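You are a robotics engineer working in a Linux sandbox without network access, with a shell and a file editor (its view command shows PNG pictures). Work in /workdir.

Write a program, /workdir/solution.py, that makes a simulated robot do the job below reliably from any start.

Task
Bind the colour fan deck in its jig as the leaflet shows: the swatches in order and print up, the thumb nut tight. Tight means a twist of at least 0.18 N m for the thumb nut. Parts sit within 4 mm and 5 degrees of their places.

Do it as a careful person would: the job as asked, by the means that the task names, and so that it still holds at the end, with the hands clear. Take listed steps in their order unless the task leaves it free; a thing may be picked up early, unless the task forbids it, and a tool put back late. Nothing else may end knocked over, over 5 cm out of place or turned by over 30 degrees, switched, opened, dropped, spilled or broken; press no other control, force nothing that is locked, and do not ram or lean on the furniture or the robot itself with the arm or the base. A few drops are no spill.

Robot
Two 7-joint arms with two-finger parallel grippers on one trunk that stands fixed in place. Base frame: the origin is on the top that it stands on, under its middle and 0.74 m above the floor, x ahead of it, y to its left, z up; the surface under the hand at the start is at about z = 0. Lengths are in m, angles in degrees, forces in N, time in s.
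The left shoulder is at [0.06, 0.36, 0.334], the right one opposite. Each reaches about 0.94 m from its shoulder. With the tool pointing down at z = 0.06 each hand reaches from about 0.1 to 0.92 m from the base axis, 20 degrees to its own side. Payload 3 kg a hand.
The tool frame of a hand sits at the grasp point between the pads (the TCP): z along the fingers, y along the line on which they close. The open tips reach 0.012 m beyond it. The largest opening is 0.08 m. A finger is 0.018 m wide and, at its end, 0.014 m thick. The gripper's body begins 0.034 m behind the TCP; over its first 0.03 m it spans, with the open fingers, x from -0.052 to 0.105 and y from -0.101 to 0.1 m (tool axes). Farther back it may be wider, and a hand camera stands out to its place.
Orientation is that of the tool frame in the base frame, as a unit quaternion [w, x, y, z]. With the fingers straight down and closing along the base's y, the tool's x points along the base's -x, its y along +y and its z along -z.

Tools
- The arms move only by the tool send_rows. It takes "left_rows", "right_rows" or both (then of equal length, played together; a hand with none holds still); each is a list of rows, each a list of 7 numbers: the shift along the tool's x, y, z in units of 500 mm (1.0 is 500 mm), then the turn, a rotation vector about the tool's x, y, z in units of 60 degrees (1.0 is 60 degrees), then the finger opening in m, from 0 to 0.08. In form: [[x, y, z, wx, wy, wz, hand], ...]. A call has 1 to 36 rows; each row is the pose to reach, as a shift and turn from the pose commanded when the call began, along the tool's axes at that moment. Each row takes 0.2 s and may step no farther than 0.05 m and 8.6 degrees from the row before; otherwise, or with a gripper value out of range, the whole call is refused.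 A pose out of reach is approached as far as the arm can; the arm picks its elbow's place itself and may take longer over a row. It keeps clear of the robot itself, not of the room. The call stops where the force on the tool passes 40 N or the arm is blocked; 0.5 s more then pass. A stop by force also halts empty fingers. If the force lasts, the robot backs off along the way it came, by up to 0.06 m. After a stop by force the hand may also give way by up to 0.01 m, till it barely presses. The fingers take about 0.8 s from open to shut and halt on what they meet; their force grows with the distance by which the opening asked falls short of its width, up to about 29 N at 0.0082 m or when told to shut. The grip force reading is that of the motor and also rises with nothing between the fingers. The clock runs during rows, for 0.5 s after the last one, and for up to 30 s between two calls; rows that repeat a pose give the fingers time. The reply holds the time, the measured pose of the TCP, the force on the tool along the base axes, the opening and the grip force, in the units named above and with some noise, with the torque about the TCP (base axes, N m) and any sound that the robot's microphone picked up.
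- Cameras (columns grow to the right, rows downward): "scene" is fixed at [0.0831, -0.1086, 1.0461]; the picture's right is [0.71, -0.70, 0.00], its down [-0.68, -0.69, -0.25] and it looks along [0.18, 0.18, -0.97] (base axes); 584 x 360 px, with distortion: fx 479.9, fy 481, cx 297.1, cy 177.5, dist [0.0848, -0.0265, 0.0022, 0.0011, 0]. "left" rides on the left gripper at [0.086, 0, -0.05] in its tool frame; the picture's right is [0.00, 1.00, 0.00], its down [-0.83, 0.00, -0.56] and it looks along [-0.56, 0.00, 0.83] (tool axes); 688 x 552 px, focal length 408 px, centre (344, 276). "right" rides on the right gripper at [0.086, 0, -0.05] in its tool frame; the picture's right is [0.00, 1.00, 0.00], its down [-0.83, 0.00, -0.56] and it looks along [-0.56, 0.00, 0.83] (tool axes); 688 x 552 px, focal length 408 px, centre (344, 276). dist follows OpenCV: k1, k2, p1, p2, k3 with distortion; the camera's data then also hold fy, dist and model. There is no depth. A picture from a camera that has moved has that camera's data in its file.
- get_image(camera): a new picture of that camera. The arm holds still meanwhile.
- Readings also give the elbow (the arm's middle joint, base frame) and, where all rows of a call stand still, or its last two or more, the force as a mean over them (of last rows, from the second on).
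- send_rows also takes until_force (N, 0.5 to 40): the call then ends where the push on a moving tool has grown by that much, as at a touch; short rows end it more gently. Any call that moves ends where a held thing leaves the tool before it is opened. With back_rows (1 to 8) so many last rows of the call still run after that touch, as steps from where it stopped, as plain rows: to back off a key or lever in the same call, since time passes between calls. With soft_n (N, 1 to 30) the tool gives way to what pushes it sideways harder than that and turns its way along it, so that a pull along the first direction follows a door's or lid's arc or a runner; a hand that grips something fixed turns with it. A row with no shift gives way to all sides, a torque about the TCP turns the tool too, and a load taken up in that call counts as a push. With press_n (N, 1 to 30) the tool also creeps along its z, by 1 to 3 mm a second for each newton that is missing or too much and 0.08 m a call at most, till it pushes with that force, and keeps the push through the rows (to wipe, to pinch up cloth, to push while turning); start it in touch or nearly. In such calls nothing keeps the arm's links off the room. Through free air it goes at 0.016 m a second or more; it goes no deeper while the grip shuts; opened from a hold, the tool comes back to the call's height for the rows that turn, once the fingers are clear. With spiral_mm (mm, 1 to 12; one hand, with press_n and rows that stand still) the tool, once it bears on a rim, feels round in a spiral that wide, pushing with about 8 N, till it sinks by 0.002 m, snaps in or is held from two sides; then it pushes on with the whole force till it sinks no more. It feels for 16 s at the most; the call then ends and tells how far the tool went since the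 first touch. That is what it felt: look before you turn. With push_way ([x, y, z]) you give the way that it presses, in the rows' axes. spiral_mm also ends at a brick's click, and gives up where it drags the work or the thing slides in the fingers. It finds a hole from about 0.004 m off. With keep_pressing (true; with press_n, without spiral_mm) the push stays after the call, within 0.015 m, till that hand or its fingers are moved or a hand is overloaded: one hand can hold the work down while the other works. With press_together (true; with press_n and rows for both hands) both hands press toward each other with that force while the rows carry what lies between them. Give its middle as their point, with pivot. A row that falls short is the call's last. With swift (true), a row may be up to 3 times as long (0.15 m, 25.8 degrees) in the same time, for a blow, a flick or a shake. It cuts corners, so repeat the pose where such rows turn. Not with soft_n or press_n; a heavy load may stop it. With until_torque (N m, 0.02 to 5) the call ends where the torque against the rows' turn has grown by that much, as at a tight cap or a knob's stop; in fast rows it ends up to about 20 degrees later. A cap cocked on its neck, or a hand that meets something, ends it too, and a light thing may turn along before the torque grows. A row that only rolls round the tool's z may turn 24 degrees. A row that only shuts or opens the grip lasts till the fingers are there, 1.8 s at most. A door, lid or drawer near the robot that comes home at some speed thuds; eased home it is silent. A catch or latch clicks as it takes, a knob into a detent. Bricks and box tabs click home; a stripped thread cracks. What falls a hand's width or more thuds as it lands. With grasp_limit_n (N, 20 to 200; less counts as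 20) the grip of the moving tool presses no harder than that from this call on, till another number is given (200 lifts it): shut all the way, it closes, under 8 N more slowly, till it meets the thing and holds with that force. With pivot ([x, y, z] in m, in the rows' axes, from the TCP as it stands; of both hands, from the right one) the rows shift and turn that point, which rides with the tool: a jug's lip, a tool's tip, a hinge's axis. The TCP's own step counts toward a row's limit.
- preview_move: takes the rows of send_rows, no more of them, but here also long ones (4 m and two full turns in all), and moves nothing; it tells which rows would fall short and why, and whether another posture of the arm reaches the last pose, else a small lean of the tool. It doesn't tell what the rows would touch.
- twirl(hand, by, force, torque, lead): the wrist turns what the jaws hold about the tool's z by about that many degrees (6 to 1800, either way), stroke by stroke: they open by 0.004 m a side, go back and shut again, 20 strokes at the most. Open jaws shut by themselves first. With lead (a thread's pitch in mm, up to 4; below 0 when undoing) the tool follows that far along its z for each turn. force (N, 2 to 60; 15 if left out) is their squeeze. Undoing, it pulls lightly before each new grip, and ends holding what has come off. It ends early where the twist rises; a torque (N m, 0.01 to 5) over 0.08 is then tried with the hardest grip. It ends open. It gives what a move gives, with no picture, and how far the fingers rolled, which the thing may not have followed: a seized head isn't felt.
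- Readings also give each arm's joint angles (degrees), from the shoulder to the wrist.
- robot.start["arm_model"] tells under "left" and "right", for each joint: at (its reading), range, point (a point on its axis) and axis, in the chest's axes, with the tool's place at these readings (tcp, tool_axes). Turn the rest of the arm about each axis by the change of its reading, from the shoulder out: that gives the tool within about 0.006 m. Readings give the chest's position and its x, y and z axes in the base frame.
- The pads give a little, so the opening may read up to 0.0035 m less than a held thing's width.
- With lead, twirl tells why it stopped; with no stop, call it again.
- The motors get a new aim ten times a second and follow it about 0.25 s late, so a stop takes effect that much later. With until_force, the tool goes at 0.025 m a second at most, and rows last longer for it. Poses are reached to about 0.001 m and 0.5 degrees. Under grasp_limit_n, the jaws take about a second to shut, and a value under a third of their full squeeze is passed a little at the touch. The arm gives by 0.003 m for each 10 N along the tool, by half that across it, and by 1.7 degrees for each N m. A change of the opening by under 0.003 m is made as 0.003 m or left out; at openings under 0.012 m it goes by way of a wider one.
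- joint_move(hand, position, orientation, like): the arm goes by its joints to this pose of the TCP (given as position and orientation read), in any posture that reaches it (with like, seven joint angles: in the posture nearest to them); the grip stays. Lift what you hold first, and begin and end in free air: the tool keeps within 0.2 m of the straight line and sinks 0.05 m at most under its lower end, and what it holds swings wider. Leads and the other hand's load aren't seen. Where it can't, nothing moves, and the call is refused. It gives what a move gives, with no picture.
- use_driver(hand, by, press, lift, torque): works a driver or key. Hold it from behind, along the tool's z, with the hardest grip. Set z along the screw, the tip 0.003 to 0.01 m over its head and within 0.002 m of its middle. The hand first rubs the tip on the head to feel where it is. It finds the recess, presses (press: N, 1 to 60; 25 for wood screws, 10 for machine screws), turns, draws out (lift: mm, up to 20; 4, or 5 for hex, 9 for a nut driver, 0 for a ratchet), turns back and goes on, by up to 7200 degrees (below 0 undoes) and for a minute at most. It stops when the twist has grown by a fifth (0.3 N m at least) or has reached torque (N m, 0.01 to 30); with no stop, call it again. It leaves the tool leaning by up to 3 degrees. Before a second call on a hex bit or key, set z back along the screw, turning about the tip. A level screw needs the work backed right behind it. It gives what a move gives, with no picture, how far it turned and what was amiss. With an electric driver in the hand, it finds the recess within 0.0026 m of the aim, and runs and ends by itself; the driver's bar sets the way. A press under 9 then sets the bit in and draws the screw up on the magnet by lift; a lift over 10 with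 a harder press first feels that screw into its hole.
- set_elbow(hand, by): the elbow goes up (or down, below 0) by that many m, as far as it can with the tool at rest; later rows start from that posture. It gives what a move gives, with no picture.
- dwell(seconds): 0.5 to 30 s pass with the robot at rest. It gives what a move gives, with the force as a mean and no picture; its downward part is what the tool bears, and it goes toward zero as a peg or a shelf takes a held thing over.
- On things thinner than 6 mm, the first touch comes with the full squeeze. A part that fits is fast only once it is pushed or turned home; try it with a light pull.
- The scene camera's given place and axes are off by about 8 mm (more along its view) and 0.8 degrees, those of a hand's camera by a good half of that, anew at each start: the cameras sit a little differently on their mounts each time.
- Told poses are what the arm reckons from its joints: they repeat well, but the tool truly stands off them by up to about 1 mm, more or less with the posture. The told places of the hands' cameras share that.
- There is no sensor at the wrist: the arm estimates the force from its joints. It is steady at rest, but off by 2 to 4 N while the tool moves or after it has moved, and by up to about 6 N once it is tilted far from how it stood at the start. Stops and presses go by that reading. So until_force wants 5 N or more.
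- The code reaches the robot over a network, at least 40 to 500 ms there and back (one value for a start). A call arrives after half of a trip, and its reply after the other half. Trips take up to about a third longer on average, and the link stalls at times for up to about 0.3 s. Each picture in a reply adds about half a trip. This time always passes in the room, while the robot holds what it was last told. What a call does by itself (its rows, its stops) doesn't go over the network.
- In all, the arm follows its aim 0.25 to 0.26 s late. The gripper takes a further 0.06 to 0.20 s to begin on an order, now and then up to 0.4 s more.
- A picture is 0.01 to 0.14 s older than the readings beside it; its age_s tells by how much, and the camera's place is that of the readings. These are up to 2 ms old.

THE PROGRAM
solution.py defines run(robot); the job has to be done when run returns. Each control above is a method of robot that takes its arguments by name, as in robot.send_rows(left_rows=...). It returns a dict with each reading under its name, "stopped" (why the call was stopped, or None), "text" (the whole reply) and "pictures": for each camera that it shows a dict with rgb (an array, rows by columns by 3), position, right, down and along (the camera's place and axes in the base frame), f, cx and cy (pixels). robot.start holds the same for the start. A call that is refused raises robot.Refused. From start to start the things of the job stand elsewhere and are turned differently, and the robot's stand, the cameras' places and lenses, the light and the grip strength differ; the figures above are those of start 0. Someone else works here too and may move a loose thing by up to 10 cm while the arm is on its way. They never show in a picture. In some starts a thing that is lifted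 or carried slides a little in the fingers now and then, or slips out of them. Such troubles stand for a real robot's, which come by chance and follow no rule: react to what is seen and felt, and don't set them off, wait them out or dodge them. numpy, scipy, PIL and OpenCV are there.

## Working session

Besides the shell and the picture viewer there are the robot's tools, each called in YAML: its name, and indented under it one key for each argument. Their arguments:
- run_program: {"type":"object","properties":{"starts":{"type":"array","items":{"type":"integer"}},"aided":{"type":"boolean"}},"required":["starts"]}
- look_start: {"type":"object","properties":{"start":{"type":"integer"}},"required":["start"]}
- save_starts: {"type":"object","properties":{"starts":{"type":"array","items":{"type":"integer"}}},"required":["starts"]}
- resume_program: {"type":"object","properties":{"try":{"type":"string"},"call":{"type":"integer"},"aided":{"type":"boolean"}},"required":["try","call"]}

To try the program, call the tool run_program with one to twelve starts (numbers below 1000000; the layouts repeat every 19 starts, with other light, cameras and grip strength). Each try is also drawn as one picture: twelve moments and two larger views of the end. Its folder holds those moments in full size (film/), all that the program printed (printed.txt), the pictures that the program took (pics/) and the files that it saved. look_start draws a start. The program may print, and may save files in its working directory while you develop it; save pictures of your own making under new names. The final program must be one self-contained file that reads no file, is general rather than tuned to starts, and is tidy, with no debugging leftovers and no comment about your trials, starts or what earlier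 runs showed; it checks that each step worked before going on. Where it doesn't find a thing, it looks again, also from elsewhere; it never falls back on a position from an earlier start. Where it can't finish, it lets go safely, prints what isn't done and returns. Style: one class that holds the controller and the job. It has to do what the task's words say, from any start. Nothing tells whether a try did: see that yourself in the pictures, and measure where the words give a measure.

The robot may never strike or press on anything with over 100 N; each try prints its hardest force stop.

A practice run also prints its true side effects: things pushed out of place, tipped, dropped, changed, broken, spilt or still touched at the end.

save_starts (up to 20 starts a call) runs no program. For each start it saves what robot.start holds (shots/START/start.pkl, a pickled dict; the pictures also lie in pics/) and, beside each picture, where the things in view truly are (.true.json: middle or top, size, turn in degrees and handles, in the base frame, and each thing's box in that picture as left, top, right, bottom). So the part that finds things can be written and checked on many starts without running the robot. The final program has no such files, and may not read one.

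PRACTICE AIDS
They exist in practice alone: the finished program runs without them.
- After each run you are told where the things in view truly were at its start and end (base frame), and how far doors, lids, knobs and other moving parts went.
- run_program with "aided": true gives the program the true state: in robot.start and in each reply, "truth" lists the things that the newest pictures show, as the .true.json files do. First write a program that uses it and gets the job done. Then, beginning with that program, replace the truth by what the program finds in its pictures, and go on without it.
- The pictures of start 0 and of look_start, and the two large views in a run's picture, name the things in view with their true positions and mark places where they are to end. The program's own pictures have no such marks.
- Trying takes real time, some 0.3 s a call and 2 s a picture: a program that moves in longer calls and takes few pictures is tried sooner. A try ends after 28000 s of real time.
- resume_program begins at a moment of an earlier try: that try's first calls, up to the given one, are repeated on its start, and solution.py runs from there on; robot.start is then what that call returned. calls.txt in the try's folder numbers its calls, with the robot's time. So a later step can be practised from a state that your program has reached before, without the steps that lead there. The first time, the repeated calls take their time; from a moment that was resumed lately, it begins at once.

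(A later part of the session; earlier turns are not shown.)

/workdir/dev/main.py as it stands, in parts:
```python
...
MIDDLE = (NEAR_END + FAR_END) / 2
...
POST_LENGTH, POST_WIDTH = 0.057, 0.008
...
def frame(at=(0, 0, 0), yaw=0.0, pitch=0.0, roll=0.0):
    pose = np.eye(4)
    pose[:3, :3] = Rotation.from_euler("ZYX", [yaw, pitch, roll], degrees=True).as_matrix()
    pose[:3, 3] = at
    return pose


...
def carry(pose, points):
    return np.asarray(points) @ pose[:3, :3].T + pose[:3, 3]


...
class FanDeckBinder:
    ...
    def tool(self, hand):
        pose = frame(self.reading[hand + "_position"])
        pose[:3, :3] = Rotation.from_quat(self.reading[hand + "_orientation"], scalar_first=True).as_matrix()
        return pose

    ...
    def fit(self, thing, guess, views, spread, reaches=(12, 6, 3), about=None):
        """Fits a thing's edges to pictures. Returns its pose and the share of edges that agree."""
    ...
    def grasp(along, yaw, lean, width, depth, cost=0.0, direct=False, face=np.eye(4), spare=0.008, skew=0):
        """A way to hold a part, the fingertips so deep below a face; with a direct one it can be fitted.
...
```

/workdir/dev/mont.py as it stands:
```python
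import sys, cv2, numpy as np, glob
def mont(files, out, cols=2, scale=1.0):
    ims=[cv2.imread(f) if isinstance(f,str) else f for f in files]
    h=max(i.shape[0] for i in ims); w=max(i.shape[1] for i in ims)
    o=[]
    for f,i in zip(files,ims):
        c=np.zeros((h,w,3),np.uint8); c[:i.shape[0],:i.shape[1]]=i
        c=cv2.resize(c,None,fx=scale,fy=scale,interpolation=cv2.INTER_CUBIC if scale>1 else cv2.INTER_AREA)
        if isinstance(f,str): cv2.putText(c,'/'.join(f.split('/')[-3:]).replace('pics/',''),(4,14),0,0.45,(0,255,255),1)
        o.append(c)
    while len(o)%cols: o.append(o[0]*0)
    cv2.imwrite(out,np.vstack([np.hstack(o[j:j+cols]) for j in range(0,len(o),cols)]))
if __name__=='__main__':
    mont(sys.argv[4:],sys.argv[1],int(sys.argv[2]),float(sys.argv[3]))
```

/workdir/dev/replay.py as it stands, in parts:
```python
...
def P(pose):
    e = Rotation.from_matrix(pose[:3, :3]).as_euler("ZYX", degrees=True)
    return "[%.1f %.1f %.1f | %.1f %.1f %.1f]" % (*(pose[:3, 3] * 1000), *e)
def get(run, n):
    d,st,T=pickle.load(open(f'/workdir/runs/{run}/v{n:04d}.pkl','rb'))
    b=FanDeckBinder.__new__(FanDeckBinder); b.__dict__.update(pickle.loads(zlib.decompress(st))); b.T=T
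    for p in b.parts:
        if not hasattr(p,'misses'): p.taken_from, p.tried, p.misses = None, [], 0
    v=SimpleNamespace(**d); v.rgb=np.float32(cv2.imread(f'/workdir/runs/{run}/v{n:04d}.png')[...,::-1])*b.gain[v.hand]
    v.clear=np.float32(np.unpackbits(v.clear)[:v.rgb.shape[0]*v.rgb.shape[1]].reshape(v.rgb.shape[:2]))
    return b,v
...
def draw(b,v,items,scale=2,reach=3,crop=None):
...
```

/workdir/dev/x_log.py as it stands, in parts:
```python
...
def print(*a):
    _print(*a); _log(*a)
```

```bash
cd /workdir/dev; ls ../runs | grep -E '^03[0-9]' | tr '\n' ' '; cat build.py; grep -n -E "install|in hand|grasp|SETBACK|fit back" ../runs/038_start49/log.txt | head -60 | cut -c1-200
```

```text
030_start2 031_start10 032_start20 032_start21 032_start23 032_start24 032_start26 032_start27 032_start33 032_start34 033_start26 034_start26 035_start20 036_start26 037_start26 038_start38 038_start41 038_start44 038_start47 038_start48 038_start49 038_start50 038_start51 038_start54 038_start55 038_start56 #!/usr/bin/env python3
"""build.py [run call [extra.py]] : solution.py = main.py + hooks (+ resumed state)"""
import sys, base64
a=sys.argv[1:]
src=open('/workdir/dev/main.py').read()
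head='\n\n_STEPS = "survey inspect search grip lift bring_over lower tighten confirm put_aside hand_over drag".split()\n'
if len(a)>=2:
    head+='_RESUME = %r\n_CALL = %d\n'%(base64.b64encode(open(f'/workdir/runs/{a[0]}/state{int(a[1]):04d}.bin','rb').read()).decode(),int(a[1]))
    head+='def _resumed(b):\n    FanDeckBinder.prepare = lambda s: None\n    b.run()\n'
else: head+='_RESUME = None\n'
out=src+head+open('/workdir/dev/hooks.py').read()
if len(a) in (1,3): out+='\n'+open(a[-1]).read()
open('/workdir/solution.py','w').write(out)
compile(out,'solution.py','exec')
29:  fit back cover v[4] [141.8 -3.0 18.0 | -87.1 0.0 0.0] share 0.53 moved 3.2 mm 2.9 deg vs truth [  9.3   0.6 -15. ]
30:  fit back cover v[7] [482.4 -541.4 18.0 | -89.5 -0.0 0.0] share 0.49 moved 1.8 mm 0.5 deg vs truth [ 347.8 -537.9  -15. ]
31:  fit back cover v[17] [146.2 8.5 18.0 | -88.1 0.0 -0.0] share 0.57 moved 3.5 mm 1.9 deg vs truth [ 12.8  12.  -15. ]
32:  fit back cover v[20] [463.5 470.6 18.0 | -0.3 -0.0 0.0] share 0.51 moved 2.6 mm 0.3 deg vs truth [376.  521.4 -15. ]
33:  fit back cover v[24] [127.5 822.8 18.0 | -0.5 -0.0 -0.0] share 0.40 moved 0.8 mm 0.5 deg vs truth [ 40.  873.4 -15. ]
120:  fit back cover v[4] [138.1 -1.9 18.0 | -87.1 0.0 0.0] share 0.54 moved 4.3 mm 2.9 deg vs truth [  5.5   1.7 -15. ]
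121:  fit back cover v[7] [477.8 -539.5 18.0 | -89.7 -0.0 0.0] share 0.48 moved 1.0 mm 0.3 deg vs truth [ 343.1 -536.   -15. ]
122:  fit back cover v[17] [139.0 8.7 18.0 | -87.1 -0.0 0.0] share 0.57 moved 4.4 mm 2.9 deg vs truth [  6.5  12.2 -15. ]
123:  fit back cover v[20] [455.4 472.5 18.0 | 0.2 -0.0 0.0] share 0.50 moved 2.6 mm 0.2 deg vs truth [367.9 523.7 -15. ]
124:  fit back cover v[24] [422.6 487.4 18.0 | -0.1 -0.0 -0.0] share 0.38 moved 4.4 mm 0.1 deg vs truth [335.1 538.4 -15. ]
207:== install back cover call 68 clock 112.7 real 182 cpu 28
215:  fit back cover v[71, 74] [133.4 -2.4 4.2 | -87.3 0.0 -1.3] share 0.96 moved 13.8 mm 3.0 deg vs truth [  0.6   1.1 -28.8]
216:  fit back cover v[71, 74] [133.4 -2.4 4.2 | -87.3 -0.0 -0.0] share 0.96 moved 0.2 mm 0.0 deg vs truth [  0.6   1.1 -28.8]
218:  grasp ('left', '[0.0 0.0 50.0 | 60.0 0.0 180.0]', 'crowd 0.0', 'direct')
223:  fit back cover v[78] [131.8 -2.9 4.2 | -87.2 0.0 0.0] share 0.67 moved 1.6 mm 0.1 deg vs truth [ -0.9   0.7 -28.9]
226:  fit back cover v[80] [131.1 -2.7 4.2 | -87.2 0.0 0.0] share 0.67 moved 0.7 mm 0.1 deg vs truth [ -1.6   0.9 -28.8]
227:  fit back cover v[78, 80] [131.7 -2.7 4.1 | -87.1 0.1 0.1] share 0.52 moved 0.2 mm 0.1 deg vs truth [ -1.    0.8 -28.9]
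231:  fit back cover v[83] [130.9 -2.9 4.2 | -87.2 0.0 0.0] share 0.60 moved 0.3 mm 0.0 deg vs truth [ -1.8   0.6 -28.8]
232:  fit back cover v[78, 80, 83] [131.0 -2.8 4.1 | -87.2 0.0 0.0] share 0.56 moved 0.2 mm 0.1 deg vs truth [ -1.7   0.8 -28.9]
242:  fit back cover v[90] [286.8 -82.1 107.4 | -0.5 0.3 1.3] share 0.95 moved 5.7 mm 1.4 deg vs truth [ -2.7  -4.4 -32.8]
243:  in hand [-2.9 0.7 54.6 | 60.1 -0.4 -178.3]
248:  fit back cover v[92] [286.3 -79.0 76.6 | 0.1 -0.1 -0.1] share 0.92 moved 0.7 mm 0.4 deg vs truth [ -2.2  -4.9 -33.3]
249:  in hand [-3.4 0.7 55.2 | 60.0 -0.3 -178.6]
256:  fit back cover v[96] [292.6 -71.9 50.5 | -5.0 -7.4 11.0] share 0.67 moved 10.4 mm 13.5 deg vs truth [  0.9  -0.6 -33.4]
257:  fit back cover v[96] [292.8 -72.4 49.8 | -5.2 -7.2 10.4] share 0.95 moved 10.0 mm 13.1 deg vs truth [  1.   -1.3 -34.2]
258:  in hand [6.6 2.0 55.4 | 65.3 6.0 -168.2]
261:  fit back cover v[98] [291.6 -70.2 75.3 | -5.2 -6.1 10.7] share 0.91 moved 1.2 mm 0.6 deg vs truth [ -0.2  -1.1 -34.7]
262:  in hand [6.1 1.1 56.1 | 65.3 5.4 -168.1]
263:SETBACK in lower the back cover sits askew in the fingers
271:  fit back cover v[103] [206.9 -201.4 111.5 | 0.8 0.3 0.1] share 0.94 moved 0.9 mm 0.5 deg vs truth [ -3.6  -7.8 -34.7]
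272:  in hand [5.6 0.5 56.7 | 65.5 5.0 -168.1]
282:  fit back cover v[111] [211.6 -194.7 18.0 | 1.6 -0.0 0.0] share 0.99 moved 2.7 mm 1.6 deg vs truth [  1.1   0.6 -29. ]
291:  fit back cover v[115, 118] [211.3 -194.8 19.2 | 1.5 0.4 0.3] share 0.92 moved 2.4 mm 1.6 deg vs truth [  0.7   0.4 -28.1]
292:  fit back cover v[115, 118] [211.2 -194.8 18.8 | 1.5 0.0 0.0] share 0.92 moved 0.8 mm 0.0 deg vs truth [  0.7   0.4 -28.2]
295:  grasp ('left', '[0.0 0.0 50.0 | 180.0 0.0 180.0]', 'crowd 0.0', 'direct')
300:  fit back cover v[122] [212.5 -194.9 18.7 | 1.5 0.1 0.0] share 0.79 moved 1.3 mm 0.1 deg vs truth [  2.    0.4 -28.4]
303:  fit back cover v[124] [211.0 -195.0 18.5 | 1.5 0.2 0.0] share 0.98 moved 1.5 mm 0.1 deg vs truth [  0.5   0.3 -28.6]
304:  fit back cover v[122, 124] [212.7 -194.9 18.3 | 1.5 0.3 0.0] share 0.87 moved 0.4 mm 0.3 deg vs truth [  2.1   0.3 -29. ]
308:  fit back cover v[127] [209.6 -195.2 18.4 | 1.5 0.3 0.0] share 0.76 moved 3.1 mm 0.1 deg vs truth [ -0.9   0.  -28.8]
309:  fit back cover v[122, 124, 127] [212.9 -195.0 18.3 | 1.5 0.5 -0.0] share 0.87 moved 0.2 mm 0.2 deg vs truth [  2.3   0.3 -29.1]
319:  fit back cover v[134] [286.0 -79.2 111.5 | -0.3 -2.3 0.3] share 1.00 moved 1.3 mm 2.5 deg vs truth [  1.6   0.6 -27.6]
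320:  in hand [0.8 0.6 50.3 | -179.5 2.0 -179.8]
325:  fit back cover v[136] [287.9 -79.6 77.0 | -0.3 -0.3 -0.3] share 0.94 moved 0.1 mm 0.2 deg vs truth [  0.4   0.1 -26.8]
326:  in hand [0.8 0.6 50.3 | -179.4 2.1 -179.9]
333:  fit back cover v[140] [291.3 -79.9 23.2 | 0.4 -1.3 0.0] share 0.85 moved 2.9 mm 0.9 deg vs truth [  3.8   0.4 -27.7]
334:  fit back cover v[140] [290.7 -79.9 23.5 | 0.3 1.2 -0.1] share 0.79 moved 2.4 mm 1.7 deg vs truth [  3.2   0.4 -29.5]
335:  fit back cover v[140] [269.7 -80.0 25.0 | 0.2 2.9 0.2] share 0.78 moved 8.3 mm 8.7 deg vs truth [-18.    0.3 -29.5]
336:  fit back cover v[140] [291.1 -79.9 23.1 | 0.3 0.2 -0.0] share 0.86 moved 7.8 mm 12.6 deg vs truth [  3.6   0.4 -29. ]
337:  in hand [-2.1 0.7 50.4 | -179.7 3.0 -179.8]
347:  fit back cover v[143, 146] [288.3 -79.7 22.0 | 0.4 -0.0 0.1] share 0.79 moved 0.6 mm 0.2 deg vs truth [  0.8   0.7 -28.9]
348:== install purple swatch call 146 clock 226.3 real 264 cpu 33
349:  grasp ('left', '[42.0 0.0 5.0 | 180.0 0.0 180.0]', 'crowd 0.0', 'direct')
374:  in hand [42.0 0.5 4.7 | 180.0 -0.1 -179.8]
380:  in hand [42.0 0.5 4.6 | 180.0 -0.1 -179.8]
388:  in hand [42.3 0.5 4.3 | 180.0 -0.2 -179.9]
396:== install blue swatch call 171 clock 261.6 real 299 cpu 36
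397:  grasp ('left', '[68.0 0.0 6.0 | 180.0 -10.0 180.0]', 'crowd 0.0', 'direct')
424:  in hand [65.9 0.3 17.8 | 179.8 9.8 179.9]
430:  in hand [65.9 0.3 17.7 | 179.8 9.8 179.9]
438:  in hand [65.9 0.2 17.6 | 179.8 9.8 179.9]
```

```bash
cd /workdir/dev; cat > t_cover.py <<'E'
from replay import *
import re,os,copy
runs=[r for r in sorted(os.listdir('../runs')) if r[:3] in('032','038')]
priors={'old':(2,1,1.5,1,4,3),'A':(1,0.2,0.2,0.1,4,3),'B':(1,0.1,0.1,0.05,3,2),'C':(0.5,0.1,0.05,0.05,2,2)}
for run in runs:
    txt=open(f'../runs/{run}/log.txt').read()
    a=txt.find('== install back cover'); z=txt.find('== install purple')
    if a<0: continue
    ns=[int(x) for x in re.findall(r'#(\d+) look',txt[a:z])]
    first=[]
    for n in ns:
        b,v=get(run,n)
        if b.held[v.hand] is not None: first.append((n,b,v))
        if len(first)==2: break
    if not first: continue
    n,b,v=first[0]; part=b.held[v.hand]
    print(run,n,v.hand,P(part.grasp.pose),'start',P(part.in_hand))
    for k,sp in priors.items():
        ih=part.in_hand.copy(); out=''
        if k!='old' and part.grasp.width==POST_WIDTH:
            ih=frame((0,-carry(ih,inv(part.grasp.pose)[:3,3]*0+part.grasp.pose[:3,3])[1],0))@ih
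        for n,bb,vv in first:
            p=bb.held[vv.hand]
            pose,share=bb.fit(p,vv.tool@ih,[vv],sp,np.geomspace(12,3,4).round(),vv.tool)
            ih=inv(vv.tool)@pose
            t=bb.T['back cover']
            out+=' | %s %.2f err %s'%(P(ih),share,((carry(pose,(MIDDLE,0,0.0265))-t['centre'])*1000).round(1))
        print('   ',k,out)
E
python3 t_cover.py
```

```text
032_start20 95 left [0.0 0.0 51.7 | -30.0 20.0 180.0] start [18.3 1.1 48.8 | -32.2 17.1 169.4]
    old  | [16.1 0.4 49.7 | -32.4 17.4 169.2] 0.81 err [ 0.5 -0.3 -0.7] | [13.2 -0.5 53.3 | -32.6 16.7 168.9] 0.86 err [-2.2  3.  -3.3]
    A  | [16.8 0.1 48.9 | -32.3 17.1 169.4] 0.81 err [ 1.5 -0.6 -0.4] | [16.8 0.1 48.9 | -32.3 17.3 169.2] 0.73 err [ 1.4 -0.5  0.1]
    B  | [16.8 0.1 48.8 | -32.3 17.1 169.4] 0.81 err [ 1.5 -0.6 -0.3] | [16.8 0.1 48.8 | -32.2 17.3 169.2] 0.73 err [ 1.5 -0.6  0.2]
    C  | [16.8 -0.0 49.0 | -32.5 16.6 169.7] 0.78 err [ 1.8 -0.5 -0.8] | [16.8 0.1 48.8 | -32.3 17.1 169.4] 0.73 err [ 1.6 -0.5 -0.1]
032_start21 101 right [0.0 0.0 50.0 | -150.0 0.0 -180.0] start [-0.1 0.1 50.0 | -150.3 -0.1 -179.9]
    old  | [1.3 0.5 50.5 | -150.7 0.6 -179.5] 0.92 err [ 0.5  0.5 -0.7] | [1.3 0.5 50.4 | -150.6 1.1 -179.6] 0.92 err [-0.3  0.2  0.3]
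    A  | [1.5 0.5 50.1 | -150.8 0.4 -179.6] 0.92 err [ 0.4  0.5 -0.5] | [1.5 0.5 50.2 | -150.7 1.1 -179.2] 0.92 err [-0.3 -0.   0.4]
    B  | [1.6 0.3 50.0 | -150.9 0.4 -179.6] 0.92 err [ 0.4  0.4 -0.4] | [1.6 0.4 50.1 | -150.7 1.0 -179.2] 0.92 err [-0.3 -0.   0.5]
    C  | [1.5 0.3 50.0 | -151.1 -0.8 179.8] 0.76 err [ 1.   0.9 -1.4] | [1.6 0.5 50.0 | -150.9 -0.3 -179.9] 0.86 err [ 0.2  0.5 -0.5]
032_start23 93 right [0.0 0.0 50.0 | 180.0 0.0 180.0] start [0.2 -0.4 51.1 | 179.8 -0.4 179.9]
    old  | [2.2 -0.4 50.8 | -179.6 -1.7 179.8] 0.93 err [ 0.5  0.3 -1.2] | [2.3 -0.4 50.8 | -179.6 -1.7 179.8] 0.93 err [ 0.7  0.7 -1.3]
    A  | [2.1 -0.4 51.0 | -179.6 -1.6 179.9] 0.95 err [ 0.6  0.3 -1.4] | [2.2 -0.4 50.9 | -179.6 -1.6 179.8] 0.93 err [ 0.8  0.7 -1.4]
    B  | [2.1 -0.3 51.0 | -179.6 -1.7 179.9] 0.95 err [ 0.6  0.4 -1.4] | [2.2 -0.3 51.0 | -179.6 -1.6 179.9] 0.92 err [ 0.8  0.7 -1.4]
    C  | [2.1 -0.3 51.0 | -179.6 -1.9 179.9] 0.95 err [ 0.7  0.4 -1.6] | [2.1 -0.3 51.0 | -179.6 -1.7 179.9] 0.93 err [ 0.8  0.7 -1.5]
032_start24 92 left [0.0 0.0 50.0 | 180.0 0.0 180.0] start [0.4 -0.2 50.1 | -180.0 -0.1 179.8]
    old  | [0.9 -0.2 50.2 | -179.6 0.1 179.9] 1.00 err [ 0.2 -0.5  0.1] | [0.7 -0.3 50.5 | -179.4 1.3 179.9] 1.00 err [-0.2 -0.6  0. ]
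    A  | [1.0 -0.2 50.1 | -179.5 0.1 179.8] 1.00 err [ 0.2 -0.5  0.1] | [0.9 -0.3 50.2 | -179.4 1.2 179.8] 1.00 err [-0.3 -0.5  0.2]
    B  | [1.0 -0.2 50.1 | -179.5 0.1 179.8] 1.00 err [ 0.2 -0.5  0.1] | [0.9 -0.2 50.1 | -179.4 1.2 179.8] 1.00 err [-0.4 -0.5  0.3]
    C  | [1.0 -0.2 50.1 | -179.5 0.1 179.8] 1.00 err [ 0.2 -0.5  0.1] | [0.9 -0.2 50.1 | -179.4 1.1 179.8] 1.00 err [-0.3 -0.5  0.3]
032_start26 97 left [0.0 0.0 50.0 | -0.0 0.0 180.0] start [-0.3 -0.6 50.2 | 0.2 0.0 -180.0]
    old  | [0.8 0.0 51.2 | 0.1 -0.6 179.8] 0.94 err [-0.8  1.3  0.1] | [1.0 0.1 51.0 | 0.1 -0.8 179.9] 0.94 err [ 0.2  0.8 -0.4]
    A  | [1.6 0.1 50.5 | 0.1 -1.1 180.0] 0.94 err [0.2 1.2 0.4] | [1.5 0.1 50.6 | 0.1 -1.2 180.0] 0.94 err [ 0.9  0.7 -0.3]
    B  | [1.8 0.0 50.2 | 0.1 -1.3 180.0] 0.94 err [0.5 1.2 0.5] | [1.9 0.1 50.3 | 0.1 -1.5 180.0] 0.94 err [ 1.4  0.7 -0.3]
    C  | [1.3 0.0 50.2 | -0.3 1.2 -180.0] 0.67 err [-1.2  1.5  2.7] | [1.4 0.1 50.2 | 0.5 0.5 180.0] 0.74 err [-0.1  0.4  1.5]
032_start27 108 right [0.0 0.0 50.0 | -150.0 0.0 -180.0] start [-0.0 0.1 49.9 | -149.8 -0.3 180.0]
    old  | [0.3 0.5 51.9 | -149.8 1.1 -178.9] 0.93 err [-0.1  0.7 -0.8] | [0.1 0.5 52.3 | -149.7 1.4 -178.6] 0.92 err [ 0.1  0.5 -0.8]
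    A  | [1.4 0.3 50.0 | -150.2 0.3 -179.7] 0.86 err [-0.5  0.7  0.4] | [1.5 0.5 50.1 | -150.0 0.5 -179.5] 0.90 err [-0.6  0.6  0.6]
    B  | [1.5 0.2 49.9 | -150.3 0.2 -179.7] 0.81 err [-0.5  0.6  0.5] | [1.6 0.3 49.9 | -150.3 0.4 -179.6] 0.85 err [-0.6  0.5  0.7]
    C  | [0.9 0.1 49.9 | -150.2 -0.1 -179.9] 0.67 err [0.1 0.9 0.3] | [1.5 0.2 49.9 | -150.3 0.2 -179.7] 0.79 err [-0.3  0.6  0.7]
032_start33 110 right [0.0 0.0 50.0 | 150.0 0.0 180.0] start [-0.4 0.3 50.2 | 150.1 -0.1 179.8]
    old  | [0.9 -0.5 50.2 | 150.3 0.7 179.3] 0.86 err [-0.   0.7 -0.2] | [0.4 -0.7 50.7 | 150.0 1.5 179.5] 0.65 err [-0.2  0.1 -0.2]
    A  | [0.8 -0.5 50.2 | 150.3 0.7 179.3] 0.88 err [ 0.   0.7 -0.2] | [0.9 -0.4 50.2 | 150.2 1.4 178.9] 0.74 err [-0.4  0.6  0.2]
    B  | [0.8 -0.4 50.2 | 150.4 0.7 179.3] 0.89 err [ 0.1  0.8 -0.2] | [0.9 -0.4 50.2 | 150.2 1.4 178.9] 0.73 err [-0.4  0.6  0.2]
    C  | [0.8 -0.3 50.2 | 150.4 0.5 179.5] 0.85 err [ 0.2  0.7 -0.4] | [0.8 -0.4 50.2 | 150.2 1.3 179.0] 0.74 err [-0.3  0.6  0.1]
032_start34 90 right [0.0 0.0 50.0 | -0.0 0.0 180.0] start [0.3 0.6 50.1 | 0.0 -0.1 -179.9]
    old  | [0.4 0.6 50.6 | 0.6 -0.6 -179.9] 0.92 err [ 1.2  0.4 -1.5] | [0.4 0.6 50.6 | 0.6 -0.5 -179.9] 0.94 err [ 1.7  0.2 -1.5]
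    A  | [0.8 0.5 50.2 | 0.7 -0.8 -180.0] 0.90 err [ 1.8  0.5 -1.4] | [0.7 0.6 50.3 | 0.6 -0.7 -180.0] 0.94 err [ 2.1  0.3 -1.4]
    B  | [1.0 0.1 50.1 | 0.9 -0.8 -179.9] 0.75 err [ 1.9  0.6 -1.3] | [1.0 0.4 50.1 | 0.8 -0.8 -180.0] 0.92 err [ 2.4  0.3 -1.3]
    C  | [0.8 0.1 50.1 | 1.0 -0.5 -179.9] 0.72 err [ 1.6  0.6 -1. ] | [0.9 0.4 50.1 | 0.8 -0.8 -180.0] 0.92 err [ 2.3  0.3 -1.3]
038_start38 93 right [0.0 0.0 50.0 | 180.0 0.0 180.0] start [0.5 -0.7 49.7 | 179.8 -0.1 179.9]
    old  | [2.3 0.1 50.6 | -179.6 1.2 -179.8] 0.96 err [-0.1  0.7 -0.2] | [2.0 0.1 50.9 | -179.7 3.1 -179.9] 1.00 err [-0.5  0.   1. ]
    A  | [2.7 0.2 49.9 | -179.5 0.9 180.0] 0.96 err [-0.4  0.8  0.3] | [2.5 0.2 50.1 | -179.7 2.8 -180.0] 0.94 err [-0.9  0.2  1.6]
    B  | [2.8 0.0 49.7 | -179.6 0.9 180.0] 0.96 err [-0.5  0.8  0.4] | [2.6 0.1 49.8 | -179.4 2.7 180.0] 0.92 err [-1.  -0.2  1.7]
    C  | [3.2 0.1 49.6 | -179.7 -2.5 180.0] 0.82 err [ 0.6  0.8 -2.3] | [3.3 0.1 49.6 | -179.8 -2.1 180.0] 0.86 err [ 0.6  0.  -2.1]
038_start41 99 left [0.0 0.0 50.0 | 180.0 0.0 180.0] start [-0.2 0.5 49.8 | -179.7 -0.3 180.0]
    old  | [0.3 0.6 51.1 | 178.8 0.9 179.7] 0.83 err [0.1 0.4 2.1] | [0.1 0.7 51.5 | 178.7 1.3 179.6] 0.83 err [0.4 0.8 2.5]
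    A  | [1.3 0.3 49.9 | 178.8 0.4 -180.0] 0.77 err [-0.6 -0.   3. ] | [1.3 0.4 50.0 | 178.8 0.8 -180.0] 0.75 err [-0.6  0.4  3.5]
    B  | [1.4 0.1 49.8 | 178.6 0.4 180.0] 0.72 err [-0.7  0.   3.1] | [1.4 0.3 49.8 | 178.6 0.8 -180.0] 0.72 err [-0.7  0.3  3.6]
    C  | [1.7 0.1 49.8 | 178.2 -1.9 -180.0] 0.63 err [0.1 0.3 1.1] | [2.1 0.3 49.7 | 178.0 -3.6 -179.9] 0.88 err [0.9 0.9 0.1]
038_start44 93 left [0.0 0.0 50.0 | 180.0 0.0 180.0] start [-0.6 -0.6 50.7 | 179.9 0.0 179.9]
    old  | [-1.6 0.3 50.1 | -176.8 3.5 -179.6] 1.00 err [-0.6 -0.6  0.2] | [-1.5 0.2 50.0 | -176.6 3.5 -179.8] 1.00 err [-1.   0.2  0.1]
    A  | [-1.9 0.2 50.5 | -176.9 3.7 -179.9] 1.00 err [-0.3 -0.5 -0.1] | [-1.8 0.2 50.4 | -176.6 3.6 -179.9] 1.00 err [-0.8  0.3 -0.2]
    B  | [-1.9 -0.0 50.6 | -177.3 3.7 -180.0] 0.92 err [-0.3 -0.3 -0.1] | [-1.9 0.1 50.5 | -176.8 3.7 -179.9] 1.00 err [-0.7  0.3 -0.3]
    C  | [-2.0 -0.0 50.6 | -177.3 3.6 -180.0] 0.92 err [-0.1 -0.3 -0.2] | [-1.9 0.1 50.6 | -176.8 3.7 -179.9] 1.00 err [-0.7  0.3 -0.3]
038_start47 100 left [85.0 0.0 6.0 | -0.0 10.0 180.0] start [-84.1 0.4 21.7 | -0.1 10.2 179.8]
    old  | [-81.0 -0.9 21.6 | 0.2 9.7 179.5] 0.88 err [-1.4 -0.7 -0.5] | [-81.0 -0.9 21.6 | 0.2 9.7 179.5] 0.00 err [-81.9 -19.3  35.9]
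    A  | [-80.5 -1.0 21.4 | 0.7 9.8 179.8] 0.76 err [-0.9 -1.1 -0.2] | [-80.5 -1.0 21.4 | 0.7 9.8 179.8] 0.00 err [-81.4 -19.5  36.2]
    B  | [-83.9 -1.1 22.5 | 0.9 10.8 179.8] 0.52 err [-5.  -1.2  0.1] | [-83.9 -1.1 22.5 | 0.9 10.8 179.8] 0.00 err [-84.9 -21.5  35.8]
    C  | [-83.9 -1.1 22.5 | 0.9 10.8 179.8] 0.52 err [-5.  -1.2  0.1] | [-83.9 -1.1 22.5 | 0.9 10.8 179.8] 0.00 err [-84.9 -21.5  35.8]
038_start48 100 left [85.0 0.0 5.0 | -0.0 0.0 180.0] start [-85.8 0.1 5.2 | -0.2 -0.1 180.0]
    old  | [-83.8 -1.9 4.3 | 0.5 -0.8 178.7] 1.00 err [1.1 0.5 0.7] | [-83.8 -1.9 4.3 | 0.5 -0.8 178.7] 0.00 err [-9.  -7.3 44.6]
    A  | [-83.9 -2.9 4.2 | 1.8 -0.8 179.9] 0.81 err [ 1.3 -0.1  0.8] | [-83.9 -2.9 4.2 | 1.8 -0.8 179.9] 0.00 err [-9.  -6.7 44.6]
    B  | [-83.7 -3.0 4.2 | 1.9 -0.8 179.9] 0.82 err [ 1.4 -0.1  0.8] | [-83.7 -3.0 4.2 | 1.9 -0.8 179.9] 0.00 err [-9.1 -6.7 44.7]
    C  | [-84.2 -3.6 1.9 | 2.2 -2.3 179.9] 0.74 err [1.5 0.2 1.9] | [-84.2 -3.6 1.9 | 2.2 -2.3 179.9] 0.00 err [-9.3 -6.9 45.7]
038_start49 90 left [0.0 0.0 50.0 | 60.0 0.0 180.0] start [0.2 -0.5 50.1 | 59.9 -0.1 -179.7]
    old  | [-2.9 0.7 54.6 | 60.1 -0.4 -178.3] 0.95 err [-2.6 -5.1 -4.3] | [-3.4 0.7 55.2 | 60.0 -0.3 -178.6] 0.92 err [-2.3 -4.9 -4.8]
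    A  | [0.8 0.1 49.9 | 58.7 2.6 -175.2] 0.51 err [-2.8 -1.8  2.9] | [0.6 0.2 49.9 | 57.9 3.3 -174.0] 0.54 err [-2.5 -1.4  3.3]
    B  | [1.2 -0.1 49.9 | 59.5 2.0 -176.2] 0.30 err [-2.4 -1.5  2.3] | [0.4 -0.1 49.9 | 58.1 3.1 -174.2] 0.53 err [-2.8 -1.4  3.2]
    C  | [2.9 -0.0 50.0 | 60.8 1.3 -177.3] 0.41 err [-1.3 -0.8  1.8] | [3.0 0.0 50.0 | 60.9 1.3 -177.4] 0.38 err [-0.5 -0.2  1.6]
038_start50 90 left [0.0 0.0 50.0 | -0.0 0.0 180.0] start [-0.5 -0.6 50.0 | 0.0 0.0 -180.0]
    old  | [-0.2 -0.3 50.5 | 0.0 0.1 179.9] 0.94 err [-1.   0.7 -0.7] | [-0.2 -0.3 50.4 | 0.0 0.1 179.8] 0.97 err [-0.9  0.1 -0.4]
    A  | [0.1 -0.2 50.2 | 0.0 -0.1 -179.9] 0.94 err [-0.6  0.5 -0.6] | [0.0 -0.3 50.2 | 0.0 -0.0 -179.9] 0.96 err [-0.6 -0.  -0.4]
    B  | [0.2 -0.2 50.1 | -0.0 -0.2 -179.9] 0.94 err [-0.4  0.5 -0.5] | [0.2 -0.2 50.1 | 0.0 -0.1 -179.9] 0.96 err [-0.3 -0.  -0.4]
    C  | [0.2 -0.2 50.0 | -0.0 -0.1 -179.9] 0.94 err [-0.5  0.5 -0.4] | [0.3 -0.2 50.1 | 0.0 -0.1 -179.9] 0.97 err [-0.3 -0.  -0.3]
038_start51 97 left [0.0 0.0 50.0 | -30.0 0.0 180.0] start [-0.8 -0.9 50.1 | -29.5 -0.1 -180.0]
    old  | [0.5 0.2 49.2 | -30.9 -1.8 178.6] 0.79 err [ 1.7  1.6 -1.1] | [0.7 0.1 49.0 | -31.0 -2.1 178.2] 0.79 err [ 2.2  1.9 -0.4]
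    A  | [-0.6 0.5 50.0 | -29.6 0.2 179.8] 0.90 err [-0.3  0.3 -0.2] | [-0.6 0.6 49.9 | -29.7 0.2 179.7] 0.80 err [-0.2  0.3  0.5]
    B  | [-0.5 0.3 50.1 | -29.6 0.0 179.9] 0.88 err [-0.1  0.3 -0.4] | [-0.6 0.5 50.1 | -29.6 0.2 179.8] 0.80 err [-0.2  0.4  0.3]
    C  | [-0.6 0.3 50.1 | -29.6 0.1 179.9] 0.90 err [-0.1  0.3 -0.4] | [-0.6 0.4 50.1 | -29.7 0.2 179.8] 0.79 err [-0.2  0.4  0.3]
038_start54 93 left [0.0 0.0 50.0 | -150.0 0.0 -180.0] start [0.1 -0.1 50.3 | -149.9 -0.2 -179.9]
    old  | [1.0 -0.6 50.7 | -149.9 -0.6 -179.9] 0.93 err [ 1.4 -0.1 -0.6] | [1.1 -0.6 50.7 | -149.9 -0.6 -179.8] 0.96 err [ 1.9  0.3 -1.1]
    A  | [1.3 -0.5 50.3 | -149.9 -0.8 179.6] 0.93 err [ 1.2  0.1 -0.4] | [1.3 -0.6 50.3 | -149.9 -0.7 179.6] 0.96 err [ 1.8  0.5 -0.9]
    B  | [1.0 -0.1 50.3 | -149.5 -0.8 179.7] 0.73 err [ 1.2  0.3 -0.3] | [1.2 -0.3 50.3 | -149.7 -0.7 179.6] 0.96 err [ 1.7  0.6 -0.8]
    C  | [1.0 -0.1 50.3 | -149.5 -0.8 179.7] 0.71 err [ 1.2  0.3 -0.4] | [1.2 -0.3 50.3 | -149.7 -0.8 179.6] 0.96 err [ 1.7  0.6 -0.8]
038_start55 109 left [0.0 0.0 50.0 | 180.0 0.0 180.0] start [-0.4 -0.0 49.9 | -180.0 -0.4 -179.8]
    old  | [0.3 1.1 49.3 | 177.1 -1.5 -179.1] 0.31 err [18.3  2.1 30.8] | [0.3 0.4 49.1 | 179.9 0.7 -179.4] 0.35 err [32.  18.5 42. ]
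    A  | [0.8 0.3 49.9 | 175.6 -1.1 -179.7] 0.25 err [17.5  2.7 30.5] | [0.3 0.4 49.9 | 178.8 -1.1 -179.7] 0.26 err [32.6 19.7 39.6]
    B  | [-0.4 0.2 49.9 | 175.8 -1.4 -179.7] 0.21 err [18.8  2.5 30.3] | [-0.3 0.2 49.9 | -179.9 0.9 -179.8] 0.28 err [32.7 18.4 41.3]
    C  | [0.0 0.2 49.9 | 175.9 -1.3 -179.7] 0.17 err [18.4  2.4 30.4] | [-0.1 0.2 49.9 | -179.8 -0.9 -179.7] 0.23 err [33.3 18.5 39.7]
038_start56 94 left [0.0 0.0 50.0 | -0.0 0.0 180.0] start [-0.4 -1.2 50.5 | -0.3 0.1 179.9]
    old  | [-0.1 -0.7 51.1 | -1.0 -0.4 179.7] 0.96 err [ 0.4  0.3 -0.6] | [-0.0 -0.7 51.1 | -1.0 -0.4 179.7] 0.96 err [ 0.1  0.2 -0.3]
    A  | [0.4 -0.6 50.7 | -1.1 -0.7 -180.0] 0.96 err [ 1.   0.1 -0.5] | [0.3 -0.7 50.8 | -1.1 -0.8 -180.0] 0.96 err [ 0.6 -0.  -0.2]
    B  | [0.5 -0.2 50.6 | -1.5 -0.6 180.0] 0.72 err [ 1.  -0.  -0.2] | [0.6 -0.4 50.5 | -1.3 -0.9 -180.0] 0.88 err [ 0.9 -0.1 -0.1]
    C  | [0.3 -0.1 50.6 | -1.5 -0.1 179.9] 0.62 err [ 0.6 -0.   0.2] | [0.4 -0.4 50.6 | -1.3 -0.6 -180.0] 0.85 err [ 0.6 -0.1  0.1]
```

```bash
cd /workdir/dev; python3 - <<'E'
from replay import *
ims=[]
for run,n in (('038_start49',90),('032_start20',97)):
    b,v=get(run,n); p=b.held[v.hand]
    ih=inv(p.grasp.pose)
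    im=draw(b,v,[(p,v.tool@ih)],scale=2,reach=12)
    im=np.uint8(255*(im/255.)**0.6)
    ims.append(im[100:1000,200:1200])
cv2.imwrite('/tmp/a.png',np.hstack(ims))
E
```

```text
(no output)
```

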